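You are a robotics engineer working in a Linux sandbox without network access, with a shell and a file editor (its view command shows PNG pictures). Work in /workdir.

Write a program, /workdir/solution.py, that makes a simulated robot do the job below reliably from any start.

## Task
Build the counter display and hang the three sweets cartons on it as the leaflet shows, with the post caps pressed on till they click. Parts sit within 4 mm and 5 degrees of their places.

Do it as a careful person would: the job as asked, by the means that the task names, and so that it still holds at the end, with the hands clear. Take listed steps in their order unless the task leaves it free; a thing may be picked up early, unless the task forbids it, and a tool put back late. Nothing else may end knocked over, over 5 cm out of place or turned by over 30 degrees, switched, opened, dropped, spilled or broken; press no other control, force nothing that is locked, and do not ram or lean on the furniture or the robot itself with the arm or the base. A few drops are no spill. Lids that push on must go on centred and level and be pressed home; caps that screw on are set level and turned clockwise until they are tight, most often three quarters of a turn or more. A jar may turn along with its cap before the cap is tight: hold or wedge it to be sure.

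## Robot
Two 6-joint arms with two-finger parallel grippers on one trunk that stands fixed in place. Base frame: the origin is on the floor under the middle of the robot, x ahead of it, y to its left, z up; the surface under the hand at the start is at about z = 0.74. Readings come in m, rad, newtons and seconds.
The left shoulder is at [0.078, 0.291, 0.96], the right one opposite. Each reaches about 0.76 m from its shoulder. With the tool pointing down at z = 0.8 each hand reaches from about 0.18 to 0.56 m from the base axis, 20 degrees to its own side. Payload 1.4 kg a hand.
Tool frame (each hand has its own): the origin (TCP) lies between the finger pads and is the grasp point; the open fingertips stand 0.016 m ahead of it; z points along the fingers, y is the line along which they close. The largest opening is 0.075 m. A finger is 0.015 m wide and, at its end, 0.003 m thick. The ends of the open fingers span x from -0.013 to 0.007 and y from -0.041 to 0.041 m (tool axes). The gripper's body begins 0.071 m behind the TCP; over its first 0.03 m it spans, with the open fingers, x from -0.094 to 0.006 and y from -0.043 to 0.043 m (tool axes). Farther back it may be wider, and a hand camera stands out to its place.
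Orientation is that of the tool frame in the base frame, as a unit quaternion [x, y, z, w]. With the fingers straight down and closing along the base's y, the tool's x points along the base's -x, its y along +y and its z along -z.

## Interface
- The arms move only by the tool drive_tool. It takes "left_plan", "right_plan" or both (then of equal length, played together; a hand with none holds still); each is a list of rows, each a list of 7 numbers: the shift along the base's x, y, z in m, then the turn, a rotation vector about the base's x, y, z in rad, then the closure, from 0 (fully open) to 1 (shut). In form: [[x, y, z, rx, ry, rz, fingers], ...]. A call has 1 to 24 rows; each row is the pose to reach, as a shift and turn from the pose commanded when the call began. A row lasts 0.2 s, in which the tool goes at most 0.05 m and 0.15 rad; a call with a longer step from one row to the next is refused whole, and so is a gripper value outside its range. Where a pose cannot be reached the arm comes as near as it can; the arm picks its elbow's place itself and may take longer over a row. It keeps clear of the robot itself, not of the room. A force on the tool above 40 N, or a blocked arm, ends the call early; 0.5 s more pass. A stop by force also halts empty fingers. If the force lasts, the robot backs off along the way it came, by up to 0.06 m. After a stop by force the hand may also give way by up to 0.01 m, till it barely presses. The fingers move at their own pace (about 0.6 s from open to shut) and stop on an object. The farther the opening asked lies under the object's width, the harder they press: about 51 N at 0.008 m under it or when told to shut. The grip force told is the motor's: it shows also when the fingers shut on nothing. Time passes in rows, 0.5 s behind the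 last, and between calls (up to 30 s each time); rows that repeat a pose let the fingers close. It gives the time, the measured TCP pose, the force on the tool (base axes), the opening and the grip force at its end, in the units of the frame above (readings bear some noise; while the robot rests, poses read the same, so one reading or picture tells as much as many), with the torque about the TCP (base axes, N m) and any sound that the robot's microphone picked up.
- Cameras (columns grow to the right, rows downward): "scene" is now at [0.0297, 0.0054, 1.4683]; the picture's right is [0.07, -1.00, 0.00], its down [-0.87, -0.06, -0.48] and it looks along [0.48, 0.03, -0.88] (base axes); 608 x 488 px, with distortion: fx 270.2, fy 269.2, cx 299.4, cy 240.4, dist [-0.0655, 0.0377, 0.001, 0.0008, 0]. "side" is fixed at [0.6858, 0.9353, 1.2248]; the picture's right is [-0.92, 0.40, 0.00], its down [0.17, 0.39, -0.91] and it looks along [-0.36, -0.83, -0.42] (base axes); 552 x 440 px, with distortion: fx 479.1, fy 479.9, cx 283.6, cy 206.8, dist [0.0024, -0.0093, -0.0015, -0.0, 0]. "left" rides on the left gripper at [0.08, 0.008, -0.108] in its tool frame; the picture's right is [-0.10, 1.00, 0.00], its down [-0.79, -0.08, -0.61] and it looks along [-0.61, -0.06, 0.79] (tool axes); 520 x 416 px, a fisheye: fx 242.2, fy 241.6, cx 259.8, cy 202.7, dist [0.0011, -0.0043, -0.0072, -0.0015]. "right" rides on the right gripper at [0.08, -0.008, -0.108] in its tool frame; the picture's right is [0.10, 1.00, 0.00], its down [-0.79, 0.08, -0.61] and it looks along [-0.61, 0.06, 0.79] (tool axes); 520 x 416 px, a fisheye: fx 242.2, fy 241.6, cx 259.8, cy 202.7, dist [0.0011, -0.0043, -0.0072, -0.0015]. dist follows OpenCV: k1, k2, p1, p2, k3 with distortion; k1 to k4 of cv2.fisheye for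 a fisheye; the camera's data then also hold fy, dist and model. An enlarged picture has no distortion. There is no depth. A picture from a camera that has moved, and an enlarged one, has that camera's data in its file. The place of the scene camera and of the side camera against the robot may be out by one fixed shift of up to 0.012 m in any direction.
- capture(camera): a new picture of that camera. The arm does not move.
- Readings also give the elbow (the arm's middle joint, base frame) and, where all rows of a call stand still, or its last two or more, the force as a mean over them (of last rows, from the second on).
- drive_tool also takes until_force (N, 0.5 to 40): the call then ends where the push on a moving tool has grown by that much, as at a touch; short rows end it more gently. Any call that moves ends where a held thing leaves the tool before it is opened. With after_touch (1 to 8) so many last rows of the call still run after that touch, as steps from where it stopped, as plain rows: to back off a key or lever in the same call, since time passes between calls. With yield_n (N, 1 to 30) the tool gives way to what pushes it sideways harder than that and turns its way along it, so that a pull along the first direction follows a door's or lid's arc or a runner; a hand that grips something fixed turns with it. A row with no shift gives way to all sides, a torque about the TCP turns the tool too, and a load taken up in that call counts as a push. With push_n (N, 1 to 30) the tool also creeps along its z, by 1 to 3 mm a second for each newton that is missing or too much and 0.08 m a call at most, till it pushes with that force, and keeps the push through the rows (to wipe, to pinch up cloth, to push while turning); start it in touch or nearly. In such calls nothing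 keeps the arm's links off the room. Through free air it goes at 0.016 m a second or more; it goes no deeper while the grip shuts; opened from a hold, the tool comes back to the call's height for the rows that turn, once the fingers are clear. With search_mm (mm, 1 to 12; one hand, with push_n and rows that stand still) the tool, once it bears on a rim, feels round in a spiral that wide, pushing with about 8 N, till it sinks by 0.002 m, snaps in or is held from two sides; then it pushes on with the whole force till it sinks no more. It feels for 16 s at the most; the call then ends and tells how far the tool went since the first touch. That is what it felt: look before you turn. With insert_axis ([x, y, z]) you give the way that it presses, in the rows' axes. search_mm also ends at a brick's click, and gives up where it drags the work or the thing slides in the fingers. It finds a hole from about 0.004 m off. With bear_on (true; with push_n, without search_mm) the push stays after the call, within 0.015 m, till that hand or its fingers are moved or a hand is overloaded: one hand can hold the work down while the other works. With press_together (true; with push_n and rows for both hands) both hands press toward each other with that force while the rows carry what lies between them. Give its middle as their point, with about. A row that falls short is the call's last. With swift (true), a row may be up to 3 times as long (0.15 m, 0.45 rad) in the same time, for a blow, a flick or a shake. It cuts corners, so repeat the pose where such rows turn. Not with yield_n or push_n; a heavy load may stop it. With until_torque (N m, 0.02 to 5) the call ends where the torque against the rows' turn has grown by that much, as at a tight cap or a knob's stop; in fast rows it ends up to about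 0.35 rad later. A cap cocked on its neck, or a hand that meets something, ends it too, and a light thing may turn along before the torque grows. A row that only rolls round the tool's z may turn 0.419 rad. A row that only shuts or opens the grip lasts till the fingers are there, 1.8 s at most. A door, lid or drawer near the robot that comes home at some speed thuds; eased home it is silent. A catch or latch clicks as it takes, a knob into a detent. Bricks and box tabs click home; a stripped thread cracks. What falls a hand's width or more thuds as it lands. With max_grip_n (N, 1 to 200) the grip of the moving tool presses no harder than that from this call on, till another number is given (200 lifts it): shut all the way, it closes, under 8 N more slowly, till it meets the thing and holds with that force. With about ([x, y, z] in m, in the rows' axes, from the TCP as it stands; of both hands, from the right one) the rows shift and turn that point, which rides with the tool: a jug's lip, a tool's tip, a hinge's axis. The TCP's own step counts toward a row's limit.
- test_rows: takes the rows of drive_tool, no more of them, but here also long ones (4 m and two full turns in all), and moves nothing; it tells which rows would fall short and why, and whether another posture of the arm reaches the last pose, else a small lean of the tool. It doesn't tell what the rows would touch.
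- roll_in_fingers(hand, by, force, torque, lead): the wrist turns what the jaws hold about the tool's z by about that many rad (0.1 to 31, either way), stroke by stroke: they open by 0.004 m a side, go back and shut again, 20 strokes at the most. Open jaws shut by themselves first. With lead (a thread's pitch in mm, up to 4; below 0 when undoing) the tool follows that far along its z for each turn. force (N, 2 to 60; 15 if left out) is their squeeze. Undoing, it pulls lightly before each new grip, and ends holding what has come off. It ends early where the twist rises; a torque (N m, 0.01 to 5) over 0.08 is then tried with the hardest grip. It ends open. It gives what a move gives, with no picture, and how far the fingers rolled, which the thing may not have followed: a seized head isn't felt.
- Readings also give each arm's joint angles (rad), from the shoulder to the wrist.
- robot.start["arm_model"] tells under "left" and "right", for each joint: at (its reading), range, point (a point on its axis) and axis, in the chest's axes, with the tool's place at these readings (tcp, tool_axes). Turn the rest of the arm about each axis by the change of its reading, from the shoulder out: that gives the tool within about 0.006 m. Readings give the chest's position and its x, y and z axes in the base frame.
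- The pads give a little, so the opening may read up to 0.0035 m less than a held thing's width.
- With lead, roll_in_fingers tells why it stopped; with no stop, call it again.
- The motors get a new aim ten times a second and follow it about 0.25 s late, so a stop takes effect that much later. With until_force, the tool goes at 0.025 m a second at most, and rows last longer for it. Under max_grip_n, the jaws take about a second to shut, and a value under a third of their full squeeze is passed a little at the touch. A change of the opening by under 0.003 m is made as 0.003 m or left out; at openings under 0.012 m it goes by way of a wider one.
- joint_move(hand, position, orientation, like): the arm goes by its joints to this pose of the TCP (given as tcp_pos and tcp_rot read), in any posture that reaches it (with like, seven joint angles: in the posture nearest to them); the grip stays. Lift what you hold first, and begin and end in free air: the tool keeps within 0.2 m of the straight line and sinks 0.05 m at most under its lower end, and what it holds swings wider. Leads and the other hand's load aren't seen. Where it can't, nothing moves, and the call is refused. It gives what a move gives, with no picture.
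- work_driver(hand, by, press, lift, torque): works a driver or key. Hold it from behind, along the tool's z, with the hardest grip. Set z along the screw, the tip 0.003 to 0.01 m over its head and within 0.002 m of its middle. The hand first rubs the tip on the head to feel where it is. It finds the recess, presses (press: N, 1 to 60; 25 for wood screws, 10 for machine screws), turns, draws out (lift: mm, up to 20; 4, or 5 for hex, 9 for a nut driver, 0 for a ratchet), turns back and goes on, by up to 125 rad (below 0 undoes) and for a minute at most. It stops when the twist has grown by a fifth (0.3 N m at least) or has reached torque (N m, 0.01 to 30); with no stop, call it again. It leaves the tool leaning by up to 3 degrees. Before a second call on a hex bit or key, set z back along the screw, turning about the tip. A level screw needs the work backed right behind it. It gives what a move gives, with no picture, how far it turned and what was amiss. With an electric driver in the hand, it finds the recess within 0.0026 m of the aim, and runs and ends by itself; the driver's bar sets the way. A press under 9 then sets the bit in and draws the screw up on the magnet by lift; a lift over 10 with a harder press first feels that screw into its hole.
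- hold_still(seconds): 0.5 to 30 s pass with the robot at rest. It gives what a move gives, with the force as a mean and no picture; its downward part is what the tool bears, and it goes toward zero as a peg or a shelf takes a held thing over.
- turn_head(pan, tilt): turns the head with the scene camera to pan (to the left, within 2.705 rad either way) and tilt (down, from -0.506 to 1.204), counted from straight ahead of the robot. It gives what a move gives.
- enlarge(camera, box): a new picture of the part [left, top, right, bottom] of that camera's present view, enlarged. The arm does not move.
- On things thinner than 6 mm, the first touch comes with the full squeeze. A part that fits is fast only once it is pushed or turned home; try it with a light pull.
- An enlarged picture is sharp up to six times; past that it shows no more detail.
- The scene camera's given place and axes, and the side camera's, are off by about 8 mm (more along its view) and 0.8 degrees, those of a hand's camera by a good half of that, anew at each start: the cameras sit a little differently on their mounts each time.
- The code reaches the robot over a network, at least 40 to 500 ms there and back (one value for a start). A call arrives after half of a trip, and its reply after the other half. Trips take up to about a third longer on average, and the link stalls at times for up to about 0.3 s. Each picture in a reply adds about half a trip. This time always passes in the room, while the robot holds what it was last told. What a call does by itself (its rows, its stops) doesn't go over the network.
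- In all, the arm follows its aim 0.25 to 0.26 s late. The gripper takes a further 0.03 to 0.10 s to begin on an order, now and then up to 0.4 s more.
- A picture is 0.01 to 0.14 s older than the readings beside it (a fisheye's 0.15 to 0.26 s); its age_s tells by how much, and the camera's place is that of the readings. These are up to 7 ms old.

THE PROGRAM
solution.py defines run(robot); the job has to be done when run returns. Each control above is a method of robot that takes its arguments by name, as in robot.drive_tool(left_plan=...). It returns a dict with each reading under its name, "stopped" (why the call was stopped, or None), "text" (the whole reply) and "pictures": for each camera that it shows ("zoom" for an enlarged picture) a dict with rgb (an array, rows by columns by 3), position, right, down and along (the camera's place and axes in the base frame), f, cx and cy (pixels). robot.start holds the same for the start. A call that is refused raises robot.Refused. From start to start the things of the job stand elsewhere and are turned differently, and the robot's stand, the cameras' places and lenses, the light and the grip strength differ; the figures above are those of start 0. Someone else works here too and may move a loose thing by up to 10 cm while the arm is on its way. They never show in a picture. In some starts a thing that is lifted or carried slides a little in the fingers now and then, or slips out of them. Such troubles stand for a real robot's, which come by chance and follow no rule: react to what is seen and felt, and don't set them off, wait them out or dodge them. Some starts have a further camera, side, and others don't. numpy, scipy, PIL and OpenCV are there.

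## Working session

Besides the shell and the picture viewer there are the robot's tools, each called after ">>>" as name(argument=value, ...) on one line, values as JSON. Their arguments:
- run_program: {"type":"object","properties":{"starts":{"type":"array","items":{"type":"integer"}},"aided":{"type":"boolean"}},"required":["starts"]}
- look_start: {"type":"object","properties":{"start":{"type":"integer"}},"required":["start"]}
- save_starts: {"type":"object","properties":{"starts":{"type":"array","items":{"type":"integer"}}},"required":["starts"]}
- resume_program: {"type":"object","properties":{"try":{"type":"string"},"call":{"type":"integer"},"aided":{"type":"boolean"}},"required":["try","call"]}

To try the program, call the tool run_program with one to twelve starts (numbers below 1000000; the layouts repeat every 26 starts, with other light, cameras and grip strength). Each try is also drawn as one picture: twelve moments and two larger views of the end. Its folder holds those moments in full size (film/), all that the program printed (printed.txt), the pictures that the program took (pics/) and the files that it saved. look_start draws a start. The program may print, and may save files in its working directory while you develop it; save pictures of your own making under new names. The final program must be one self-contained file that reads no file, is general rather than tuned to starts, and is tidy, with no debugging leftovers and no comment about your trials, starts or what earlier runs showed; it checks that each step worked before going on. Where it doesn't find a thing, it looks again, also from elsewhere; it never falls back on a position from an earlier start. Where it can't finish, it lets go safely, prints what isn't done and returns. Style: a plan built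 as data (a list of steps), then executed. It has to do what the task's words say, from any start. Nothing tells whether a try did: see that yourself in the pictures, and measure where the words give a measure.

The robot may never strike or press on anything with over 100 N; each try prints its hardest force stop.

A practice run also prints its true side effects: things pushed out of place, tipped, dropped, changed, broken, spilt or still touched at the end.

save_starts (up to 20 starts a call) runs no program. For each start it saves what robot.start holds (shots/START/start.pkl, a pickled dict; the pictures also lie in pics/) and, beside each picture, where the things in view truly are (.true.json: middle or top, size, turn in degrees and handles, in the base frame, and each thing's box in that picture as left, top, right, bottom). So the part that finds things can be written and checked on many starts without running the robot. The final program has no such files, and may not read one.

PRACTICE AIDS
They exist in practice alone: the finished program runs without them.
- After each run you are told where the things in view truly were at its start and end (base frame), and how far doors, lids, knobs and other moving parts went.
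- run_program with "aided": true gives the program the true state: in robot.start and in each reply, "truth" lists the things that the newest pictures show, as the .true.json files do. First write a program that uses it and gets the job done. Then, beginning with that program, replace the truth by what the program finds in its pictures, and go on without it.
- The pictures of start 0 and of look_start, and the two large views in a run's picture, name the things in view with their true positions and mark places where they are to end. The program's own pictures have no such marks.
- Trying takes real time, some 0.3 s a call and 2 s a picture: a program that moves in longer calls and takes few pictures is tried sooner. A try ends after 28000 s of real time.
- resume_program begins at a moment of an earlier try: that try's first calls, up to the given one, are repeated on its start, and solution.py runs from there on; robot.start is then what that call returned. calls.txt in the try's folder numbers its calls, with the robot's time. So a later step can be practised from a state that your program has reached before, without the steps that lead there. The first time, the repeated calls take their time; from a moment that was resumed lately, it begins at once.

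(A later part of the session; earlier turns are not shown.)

>>> run_program(starts=[260,261,262,265,267,269,273,275], aided=true)

```text
start 260: the program ran to its end; ended at 815 s after 448 calls; force stops 0; side effects: none; picture: runs/025_start260/film.png
truly, at the start (base frame, m): grooved post middle [0.51, -0.15, 0.874], turned -90.0 degrees; grooved post middle [0.51, -0.24, 0.874], turned -90.0 degrees; plain pegboard middle [0.385, 0.395, 0.784], turned -90.0 degrees; notched pegboard middle [0.475, 0.395, 0.791], turned -90.0 degrees; header sign middle [0.295, 0.395, 0.774], turned -90.0 degrees; display hook middle [0.388, -0.14, 0.781], turned -90.0 degrees; red sweets carton middle [0.247, -0.093, 0.797], turned 167.0 degrees; display hook middle [0.388, -0.21, 0.781], turned -90.0 degrees; yellow sweets carton middle [0.225, -0.247, 0.797], turned -20.0 degrees; display hook middle [0.388, -0.28, 0.781], turned -90.0 degrees; pink sweets carton middle [0.265, -0.363, 0.797], turned 104.0 degrees; post cap middle [0.212, 0.353, 0.757], turned 118.0 degrees; post cap middle [0.521, 0.086, 0.757], turned 89.0 degrees; stand foot middle [0.415, 0.08, 0.771], turned -90.0 degrees; stand board middle [0.385, 0.08, 0.769], turned -90.0 degrees
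truly, at the end (base frame, m): grooved post middle [0.44, 0.2, 0.884], turned -90.0 degrees; grooved post middle [0.44, -0.04, 0.884], turned -90.0 degrees; plain pegboard middle [0.44, 0.079, 0.829], turned -90.0 degrees; notched pegboard middle [0.44, 0.08, 0.906], turned -90.0 degrees; header sign middle [0.32, 0.396, 0.763], turned -90.0 degrees; display hook middle [0.412, 0.151, 0.922], turned -90.0 degrees; red sweets carton middle [0.247, -0.093, 0.797], turned 167.0 degrees; display hook middle [0.412, 0.08, 0.922], turned -90.0 degrees; yellow sweets carton middle [0.225, -0.247, 0.797], turned -20.0 degrees; display hook middle [0.412, 0.01, 0.923], turned -90.0 degrees; pink sweets carton middle [0.265, -0.363, 0.797], turned 104.0 degrees; post cap middle [0.212, 0.353, 0.757], turned 118.0 degrees; post cap middle [0.52, 0.264, 0.757], turned 63.0 degrees
Setback: the post slipped out of the right hand.
Setback: the hook slipped out of the right hand.
Setback: the sign slipped out of the left hand.
Setback: no way to bring the sign there.
Setback: no way to bring the sign there.
Setback: there is no way to get at the sign.
Setback: there is no way to get at the sign.
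Setback: there is no way to get at the sign.
Setback: there is no way to get at the sign.
Setback: there is no way to get at the sign.
Not done: the sign into the grooves.
Not done: the left cap onto its post.
Not done: the left cap pressed till it clicks.
Not done: the right cap onto its post.
Not done: the right cap pressed till it clicks.
Not done: the red carton onto the left hook.
Not done: the yellow carton onto the middle hook.
Not done: the pink carton onto the right hook.

start 261: the program ran to its end; ended at 1686 s after 533 calls; force stops 0; side effects: none; picture: runs/025_start261/film.png
truly, at the start (base frame, m): grooved post middle [0.56, -0.15, 0.874], turned -90.0 degrees; grooved post middle [0.56, -0.24, 0.874], turned -90.0 degrees; plain pegboard middle [0.435, 0.395, 0.784], turned -90.0 degrees; notched pegboard middle [0.525, 0.395, 0.791], turned -90.0 degrees; header sign middle [0.345, 0.395, 0.774], turned -90.0 degrees; display hook middle [0.438, -0.14, 0.781], turned -90.0 degrees; red sweets carton middle [0.295, 0.19, 0.797], turned 35.0 degrees; display hook middle [0.438, -0.21, 0.781], turned -90.0 degrees; yellow sweets carton middle [0.351, -0.086, 0.797], turned 59.0 degrees; display hook middle [0.438, -0.28, 0.781], turned -90.0 degrees; pink sweets carton middle [0.42, -0.447, 0.757], turned 17.0 degrees; post cap middle [0.299, 0.426, 0.757], turned -103.0 degrees; post cap middle [0.288, -0.047, 0.757], turned -103.0 degrees; stand board middle [0.435, 0.08, 0.769], turned -90.0 degrees; stand foot middle [0.465, 0.08, 0.771], turned -90.0 degrees
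truly, at the end (base frame, m): grooved post middle [0.49, 0.2, 0.884], turned -90.0 degrees; grooved post middle [0.49, -0.04, 0.884], turned -90.0 degrees; plain pegboard middle [0.49, 0.08, 0.829], turned 90.0 degrees; notched pegboard middle [0.542, 0.164, 0.791], turned -91.0 degrees; header sign middle [0.345, 0.395, 0.774], turned -90.0 degrees; display hook middle [0.437, -0.14, 0.781], turned -90.0 degrees; red sweets carton middle [0.295, 0.19, 0.797], turned 35.0 degrees; display hook middle [0.437, -0.21, 0.781], turned -90.0 degrees; yellow sweets carton middle [0.351, -0.086, 0.797], turned 59.0 degrees; display hook middle [0.438, -0.28, 0.781], turned -90.0 degrees; pink sweets carton middle [0.42, -0.447, 0.757], turned 17.0 degrees; post cap middle [0.299, 0.426, 0.757], turned -103.0 degrees; post cap middle [0.288, -0.047, 0.757], turned -103.0 degrees
Setback: the notched pegboard slipped out of the left hand.
Setback: no notched is to be found.
Setback: no notched is to be found.
Setback: no notched is to be found.
Setback: no notched is to be found.
Setback: no notched is to be found.
Setback: no notched is to be found.
Setback: no notched is to be found.
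Not done: the notched pegboard into the grooves.
Not done: the left hook into its notch.
Not done: the middle hook into its notch.
Not done: the right hook into its notch.
Not done: the sign into the grooves.
Not done: the left cap onto its post.
Not done: the left cap pressed till it clicks.
Not done: the right cap onto its post.
Not done: the right cap pressed till it clicks.
Not done: the red carton onto the left hook.
Not done: the yellow carton onto the middle hook.
Not done: the pink carton onto the right hook.

start 262: the program ran to its end; ended at 810 s after 570 calls; force stops 0; side effects: none; picture: runs/025_start262/film.png
truly, at the start (base frame, m): grooved post middle [0.61, -0.15, 0.874], turned -90.0 degrees; grooved post middle [0.61, -0.24, 0.874], turned -90.0 degrees; plain pegboard middle [0.485, 0.395, 0.784], turned -90.0 degrees; notched pegboard middle [0.575, 0.395, 0.791], turned -90.0 degrees; header sign middle [0.395, 0.395, 0.774], turned -90.0 degrees; display hook middle [0.488, -0.14, 0.781], turned -90.0 degrees; red sweets carton middle [0.41, 0.144, 0.797], turned -95.0 degrees; display hook middle [0.488, -0.21, 0.781], turned -90.0 degrees; yellow sweets carton middle [0.741, -0.229, 0.757], turned 74.0 degrees; display hook middle [0.488, -0.28, 0.781], turned -90.0 degrees; pink sweets carton middle [0.357, -0.115, 0.797], turned -62.0 degrees; post cap middle [0.407, -0.018, 0.757], turned -99.0 degrees; post cap middle [0.366, -0.178, 0.757], turned -135.0 degrees; stand board middle [0.485, 0.08, 0.769], turned -90.0 degrees; stand foot middle [0.515, 0.08, 0.771], turned -90.0 degrees
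truly, at the end (base frame, m): grooved post middle [0.539, 0.2, 0.884], turned -90.0 degrees; grooved post middle [0.539, -0.04, 0.884], turned -90.0 degrees; plain pegboard middle [0.54, 0.079, 0.829], turned -90.0 degrees; notched pegboard middle [0.539, 0.081, 0.906], turned -90.0 degrees; header sign middle [0.538, 0.079, 0.974], turned 90.0 degrees; display hook middle [0.511, 0.152, 0.922], turned -90.0 degrees; red sweets carton middle [0.503, 0.152, 0.872], turned -89.0 degrees; display hook middle [0.511, 0.082, 0.922], turned -90.0 degrees; yellow sweets carton middle [0.503, 0.082, 0.872], turned 82.0 degrees; display hook middle [0.511, 0.012, 0.922], turned -90.0 degrees; pink sweets carton middle [0.503, 0.012, 0.872], turned -91.0 degrees; post cap middle [0.538, 0.201, 1.009], turned -89.0 degrees; post cap middle [0.539, -0.04, 1.009], turned 90.0 degrees
Setback: the hook has turned too far in the fingers.
Setback: the sign slipped out of the left hand.

start 265: the program ran to its end; ended at 247 s after 170 calls; force stops 0; side effects: none; picture: runs/025_start265/film.png
truly, at the start (base frame, m): grooved post middle [0.51, -0.15, 0.874], turned -90.0 degrees; grooved post middle [0.51, -0.24, 0.874], turned -90.0 degrees; plain pegboard middle [0.385, 0.395, 0.784], turned -90.0 degrees; notched pegboard middle [0.475, 0.395, 0.791], turned -90.0 degrees; header sign middle [0.295, 0.395, 0.774], turned -90.0 degrees; display hook middle [0.388, -0.14, 0.781], turned -90.0 degrees; red sweets carton middle [0.284, -0.366, 0.797], turned 105.0 degrees; display hook middle [0.388, -0.21, 0.781], turned -90.0 degrees; yellow sweets carton middle [0.224, -0.274, 0.797], turned -35.0 degrees; display hook middle [0.388,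 -0.28, 0.781], turned -90.0 degrees; pink sweets carton middle [0.502, -0.313, 0.797], turned -97.0 degrees; post cap middle [0.289, 0.23, 0.757], turned 118.0 degrees; post cap middle [0.218, 0.153, 0.757], turned -113.0 degrees; stand board middle [0.385, 0.08, 0.769], turned -90.0 degrees; stand foot middle [0.415, 0.08, 0.771], turned -90.0 degrees
truly, at the end (base frame, m): grooved post middle [0.44, 0.2, 0.884], turned -90.0 degrees; grooved post middle [0.44, -0.04, 0.884], turned -90.0 degrees; plain pegboard middle [0.439, 0.079, 0.829], turned 90.0 degrees; notched pegboard middle [0.557, 0.302, 0.752], turned -91.0 degrees; header sign middle [0.295, 0.395, 0.774], turned -90.0 degrees; display hook middle [0.387, -0.14, 0.781], turned -90.0 degrees; red sweets carton middle [0.284, -0.366, 0.797], turned 105.0 degrees; display hook middle [0.388, -0.21, 0.781], turned -90.0 degrees; yellow sweets carton middle [0.224, -0.274, 0.797], turned -35.0 degrees; display hook middle [0.388, -0.28, 0.781], turned -90.0 degrees; pink sweets carton middle [0.502, -0.313, 0.797], turned -97.0 degrees; post cap middle [0.289, 0.23, 0.757], turned 118.0 degrees; post cap middle [0.218, 0.153, 0.757], turned -113.0 degrees
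Setback: the notched pegboard slipped out of the left hand.
Setback: there is no way to get at the notched pegboard.
Setback: there is no way to get at the notched pegboard.
Setback: there is no way to get at the notched pegboard.
Setback: there is no way to get at the notched pegboard.
Setback: there is no way to get at the notched pegboard.
Setback: there is no way to get at the notched pegboard.
Setback: there is no way to get at the notched pegboard.
Not done: the notched pegboard into the grooves.
Not done: the left hook into its notch.
Not done: the middle hook into its notch.
Not done: the right hook into its notch.
Not done: the sign into the grooves.
Not done: the left cap onto its post.
Not done: the left cap pressed till it clicks.
Not done: the right cap onto its post.
Not done: the right cap pressed till it clicks.
Not done: the red carton onto the left hook.
Not done: the yellow carton onto the middle hook.
Not done: the pink carton onto the right hook.

start 267: the program ran to its end; ended at 321 s after 201 calls; force stops 0; side effects: none; picture: runs/025_start267/film.png
truly, at the start (base frame, m): grooved post middle [0.51, -0.15, 0.874], turned -90.0 degrees; grooved post middle [0.51, -0.24, 0.874], turned -90.0 degrees; plain pegboard middle [0.385, 0.395, 0.784], turned -90.0 degrees; notched pegboard middle [0.475, 0.395, 0.791], turned -90.0 degrees; header sign middle [0.295, 0.395, 0.774], turned -90.0 degrees; display hook middle [0.388, -0.14, 0.781], turned -90.0 degrees; red sweets carton middle [0.246, -0.052, 0.797], turned 55.0 degrees; display hook middle [0.388, -0.21, 0.781], turned -90.0 degrees; yellow sweets carton middle [0.357, -0.326, 0.797], turned 6.0 degrees; display hook middle [0.388, -0.28, 0.781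], turned -90.0 degrees; pink sweets carton middle [0.525, -0.316, 0.797], turned -159.0 degrees; post cap middle [0.187, 0.374, 0.752], turned 87.0 degrees; post cap middle [0.479, -0.196, 0.757], turned -37.0 degrees; stand board middle [0.385, 0.08, 0.769], turned -90.0 degrees; stand foot middle [0.415, 0.08, 0.771], turned -90.0 degrees
truly, at the end (base frame, m): grooved post middle [0.44, 0.202, 0.884], turned -90.0 degrees; grooved post middle [0.44, -0.04, 0.884], turned -90.0 degrees; plain pegboard middle [0.44, 0.081, 0.829], turned -90.0 degrees; notched pegboard middle [0.44, 0.092, 0.97], turned -90.0 degrees; header sign middle [0.295, 0.395, 0.774], turned -90.0 degrees; display hook middle [0.388, -0.14, 0.781], turned -90.0 degrees; red sweets carton middle [0.243, -0.052, 0.797], turned 56.0 degrees; display hook middle [0.387, -0.211, 0.78], turned -90.0 degrees; yellow sweets carton middle [0.357, -0.326, 0.797], turned 6.0 degrees; display hook middle [0.388, -0.28, 0.781], turned -90.0 degrees; pink sweets carton middle [0.525, -0.316, 0.797], turned -159.0 degrees; post cap middle [0.187, 0.374, 0.752], turned 87.0 degrees; post cap middle [0.479, -0.196, 0.757], turned -37.0 degrees
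Setback: the plain pegboard slipped out of the left hand.
Setback: the notched pegboard slipped out of the left hand.
Setback: there is no way to get at the notched pegboard.
Setback: there is no way to get at the notched pegboard.
Setback: there is no way to get at the notched pegboard.
Setback: there is no way to get at the notched pegboard.
Setback: there is no way to get at the notched pegboard.
Setback: there is no way to get at the notched pegboard.
Setback: there is no way to get at the notched pegboard.
Not done: the notched pegboard into the grooves.
Not done: the left hook into its notch.
Not done: the middle hook into its notch.
Not done: the right hook into its notch.
Not done: the sign into the grooves.
Not done: the left cap onto its post.
Not done: the left cap pressed till it clicks.
Not done: the right cap onto its post.
Not done: the right cap pressed till it clicks.
Not done: the red carton onto the left hook.
Not done: the yellow carton onto the middle hook.
Not done: the pink carton onto the right hook.

start 269: the program ran to its end; ended at 1271 s after 805 calls; force stops 0; side effects: none; picture: runs/025_start269/film.png
truly, at the start (base frame, m): grooved post middle [0.61, -0.25, 0.874], turned -90.0 degrees; grooved post middle [0.61, -0.34, 0.874], turned -90.0 degrees; plain pegboard middle [0.485, 0.295, 0.784], turned -90.0 degrees; notched pegboard middle [0.575, 0.295, 0.791], turned -90.0 degrees; header sign middle [0.395, 0.295, 0.774], turned -90.0 degrees; display hook middle [0.488, -0.24, 0.781], turned -90.0 degrees; red sweets carton middle [0.5, -0.461, 0.797], turned -157.0 degrees; display hook middle [0.488, -0.31, 0.781], turned -90.0 degrees; yellow sweets carton middle [0.394, -0.281, 0.797],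 turned -23.0 degrees; display hook middle [0.488, -0.38, 0.781], turned -90.0 degrees; pink sweets carton middle [0.361, -0.469, 0.797], turned -75.0 degrees; post cap middle [0.624, 0.025, 0.757], turned -149.0 degrees; post cap middle [0.411, -0.143, 0.757], turned 12.0 degrees; stand board middle [0.485, -0.02, 0.769], turned -90.0 degrees; stand foot middle [0.515, -0.02, 0.771], turned -90.0 degrees
truly, at the end (base frame, m): grooved post middle [0.539, 0.1, 0.884], turned -90.0 degrees; grooved post middle [0.539, -0.14, 0.884], turned -90.0 degrees; plain pegboard middle [0.54, -0.019, 0.829], turned -90.0 degrees; notched pegboard middle [0.539, -0.019, 0.906], turned -90.0 degrees; header sign middle [0.538, -0.019, 0.974], turned 90.0 degrees; display hook middle [0.511, 0.051, 0.922], turned -90.0 degrees; red sweets carton middle [0.505, 0.051, 0.872], turned 91.0 degrees; display hook middle [0.511, -0.019, 0.922], turned -90.0 degrees; yellow sweets carton middle [0.505, -0.019, 0.872], turned -90.0 degrees; display hook middle [0.511, -0.089, 0.922], turned -90.0 degrees; pink sweets carton middle [0.504, -0.09, 0.872], turned -89.0 degrees; post cap middle [0.538, 0.1, 1.009], turned -90.0 degrees; post cap middle [0.539, -0.14, 1.009], turned 90.0 degrees
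Setback: the post slipped out of the right hand.
Setback: the plain pegboard slipped out of the left hand.
Setback: the notched pegboard slipped out of the left hand.
Setback: the left arm did not get through: stopped in row 13 (left hand): the held thing left the tool; the commanded pose is now the measured one.
Setback: the cap slipped out of the left hand.
Setback: the cap is not where it was.
Setback: the right arm did not get through: stopped in row 12 (right hand): the held thing left the tool; the commanded pose is now the measured one.
Setback: the red carton slipped out of the right hand.

start 273: the program ran to its end; ended at 1484 s after 469 calls; force stops 0; side effects: none; picture: runs/025_start273/film.png
truly, at the start (base frame, m): grooved post middle [0.56, -0.25, 0.874], turned -90.0 degrees; grooved post middle [0.56, -0.34, 0.874], turned -90.0 degrees; plain pegboard middle [0.435, 0.295, 0.784], turned -90.0 degrees; notched pegboard middle [0.525, 0.295, 0.791], turned -90.0 degrees; header sign middle [0.345, 0.295, 0.774], turned -90.0 degrees; display hook middle [0.438, -0.24, 0.781], turned -90.0 degrees; red sweets carton middle [0.324, -0.408, 0.797], turned 138.0 degrees; display hook middle [0.438, -0.31, 0.781], turned -90.0 degrees; yellow sweets carton middle [0.327, -0.031, 0.797], turned -75.0 degrees; display hook middle [0.438, -0.38, 0.781], turned -90.0 degrees; pink sweets carton middle [0.4, -0.539, 0.757], turned -176.0 degrees; post cap middle [0.292, 0.067, 0.757], turned -169.0 degrees; post cap middle [0.282, 0.161, 0.757], turned 83.0 degrees; stand board middle [0.435, -0.02, 0.769], turned -90.0 degrees; stand foot middle [0.465, -0.02, 0.771], turned -90.0 degrees
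truly, at the end (base frame, m): grooved post middle [0.49, 0.1, 0.884], turned -90.0 degrees; grooved post middle [0.49, -0.14, 0.884], turned -90.0 degrees; plain pegboard middle [0.49, -0.019, 0.829], turned 90.0 degrees; notched pegboard middle [0.56, 0.224, 0.791], turned -91.0 degrees; header sign middle [0.345, 0.295, 0.774], turned -90.0 degrees; display hook middle [0.437, -0.24, 0.781], turned -90.0 degrees; red sweets carton middle [0.324, -0.408, 0.797], turned 138.0 degrees; display hook middle [0.437, -0.31, 0.781], turned -90.0 degrees; yellow sweets carton middle [0.327, -0.031, 0.797], turned -75.0 degrees; display hook middle [0.437, -0.38, 0.781], turned -90.0 degrees; pink sweets carton middle [0.4, -0.539, 0.757], turned -176.0 degrees; post cap middle [0.292, 0.067, 0.757], turned -169.0 degrees; post cap middle [0.281, 0.162, 0.757], turned 82.0 degrees
Setback: the plain pegboard slipped out of the left hand.
Setback: the notched pegboard slipped out of the left hand.
Setback: the notched pegboard is not where it was.
Setback: the notched pegboard is not where it was.
Setback: no notched is to be found.
Setback: no notched is to be found.
Setback: no notched is to be found.
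Setback: no notched is to be found.
Setback: the notched pegboard is not where it was.
Not done: the notched pegboard into the grooves.
Not done: the left hook into its notch.
Not done: the middle hook into its notch.
Not done: the right hook into its notch.
Not done: the sign into the grooves.
Not done: the left cap onto its post.
Not done: the left cap pressed till it clicks.
Not done: the right cap onto its post.
Not done: the right cap pressed till it clicks.
Not done: the red carton onto the left hook.
Not done: the yellow carton onto the middle hook.
Not done: the pink carton onto the right hook.

start 275: the program ran to its end; ended at 1079 s after 613 calls; force stops 0; side effects: none; picture: runs/025_start275/film.png
truly, at the start (base frame, m): grooved post middle [0.56, -0.1, 0.874], turned -90.0 degrees; grooved post middle [0.56, -0.19, 0.874], turned -90.0 degrees; plain pegboard middle [0.435, 0.445, 0.784], turned -90.0 degrees; notched pegboard middle [0.525, 0.445, 0.791], turned -90.0 degrees; header sign middle [0.345, 0.445, 0.774], turned -90.0 degrees; display hook middle [0.438, -0.09, 0.781], turned -90.0 degrees; red sweets carton middle [0.262, -0.024, 0.797], turned -10.0 degrees; display hook middle [0.438, -0.16, 0.781], turned -90.0 degrees; yellow sweets carton middle [0.335, 0.021, 0.797], turned 136.0 degrees; display hook middle [0.438, -0.23, 0.781], turned -90.0 degrees; pink sweets carton middle [0.296, -0.305, 0.797], turned 79.0 degrees; post cap middle [0.356, 0.242, 0.757], turned -50.0 degrees; post cap middle [0.566, -0.017, 0.757], turned 150.0 degrees; stand board middle [0.435, 0.13, 0.769], turned -90.0 degrees; stand foot middle [0.465, 0.13, 0.771], turned -90.0 degrees
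truly, at the end (base frame, m): grooved post middle [0.489, 0.25, 0.884], turned -90.0 degrees; grooved post middle [0.489, 0.01, 0.884], turned -90.0 degrees; plain pegboard middle [0.49, 0.13, 0.829], turned 90.0 degrees; notched pegboard middle [0.489, 0.13, 0.906], turned -90.0 degrees; header sign middle [0.488, 0.13, 0.974], turned -90.0 degrees; display hook middle [0.461, 0.2, 0.922], turned -90.0 degrees; red sweets carton middle [0.453, 0.201, 0.872], turned 91.0 degrees; display hook middle [0.461, 0.13, 0.922], turned -90.0 degrees; yellow sweets carton middle [0.453, 0.131, 0.872], turned 91.0 degrees; display hook middle [0.461, 0.06, 0.922], turned -90.0 degrees; pink sweets carton middle [0.453, 0.06, 0.872], turned -90.0 degrees; post cap middle [0.488, 0.01, 1.009], turned -90.0 degrees; post cap middle [0.488, 0.25, 1.009], turned -90.0 degrees
Setback: the plain pegboard slipped out of the right hand.
Setback: the right hand did not get hold of the plain pegboard.
Setback: the right arm did not get through: stopped in row 22 (right hand): the held thing left the tool; the commanded pose is now the measured one.
Setback: the pink carton slipped out of the right hand.
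```

```bash
cd /workdir; ls; wc -l src/*; cat dev/sum.sh; cat dev/tr.sh; cat dev/main_dev.py; cat dev/main_drop.py
```

```text
build.py
dev
layouts.py
mont.py
pics
runs
shots
solution.py
src
start0
      0 src/__pycache__
    147 src/a_geometry.py
    244 src/b_shapes.py
    729 src/c_planning.py
    234 src/d_vision.py
    417 src/e_finding.py
    315 src/f_robot.py
    675 src/g_job.py
   2761 total
#!/bin/bash
# sum.sh GLOB : compact summary of runs
for d in /workdir/runs/$1; do s=${d##*start}; echo "== ${d##*/} layout $((s%26)) last: $(tail -1 $d/trace.txt | cut -d']' -f1)] $(grep -v Setback $d/printed.txt | tr '\n' ' ' | cut -c1-200)"
grep -h "probe\|leg \|entered\|TROUBLE\|gone\|rub end\|seek\|FLIP\|blocker\|out of reach\|stopped in\| None  " $d/trace.txt | sed 's/^\[\([0-9]*\) [^]]*\] */\1 /' | awk '
$2=="leg"{s=$0; sub(/.*-> /,"",s); sub(/ \[.*/,"",s); k=$3">"s; if(k!=last) printf " | %s %s",$1,k; last=k; next}
$2=="probe"{if($3<6||bad){printf " %s",$3; bad=($3<6)}; next} $2=="entered"{if($3>3.5) printf " E%s",$3; next}
$2=="drive"{ if($0~/out of reach/) printf " <%s REACH>",$1; else printf " <%s STOP>",$1; next}
{printf " <%s>",substr($0,1,80); last=""} END{print ""}'; done
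#!/bin/bash
# tr.sh RUN FROM TO : trace lines between call numbers
awk -v a=$2 -v b=$3 '{n=substr($1,2)+0} n>=a&&n<=b' /workdir/runs/$1/trace.txt | sed 's/stopped in row/STOP/; s/ (\(left\|right\) hand): the force on the tool changed.*//; s/ dq .*//; s/  */ /g; s/\/[0-9]*\]/]/; s/, /,/g' | cut -c1-${4:-190}
import sys; sys.path[:0]=['/workdir/src','/workdir/dev']
from g_job import *
import sys; sys.path[:0]=['/workdir/src','/workdir/dev']
from g_job import *
import g_job
_run=g_job.run
def run(robot):
    rng=np.random.default_rng(int(abs(sum(robot.start['left_joint angles'])*1e4+robot.start['pictures']['scene']['rgb'].sum())))
    n,*kinds=open('/workdir/dev/drops.txt').read().split()
    todo=list(rng.choice(kinds,int(n),replace=False));TRACE.say('WILL DROP',*todo);drive=Hand.drive
    def dropping(s,postures,**o):
        if s.part and s.part.kind in todo and len(postures)>5 and not o and rng.random()<.5:
            todo.remove(s.part.kind);k=rng.integers(1,len(postures));drive(s,postures[:k]);TRACE.say('DROP',s.part.name,(s.part.middle*1e3).round())
            s.fingers(1-opening(s.grasp.width)/OPEN);s.fingers(1);postures=postures[k:]
        return drive(s,postures,**o)
    Hand.drive=dropping
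    _run(robot)wc: src/__pycache__: Is a directory
```

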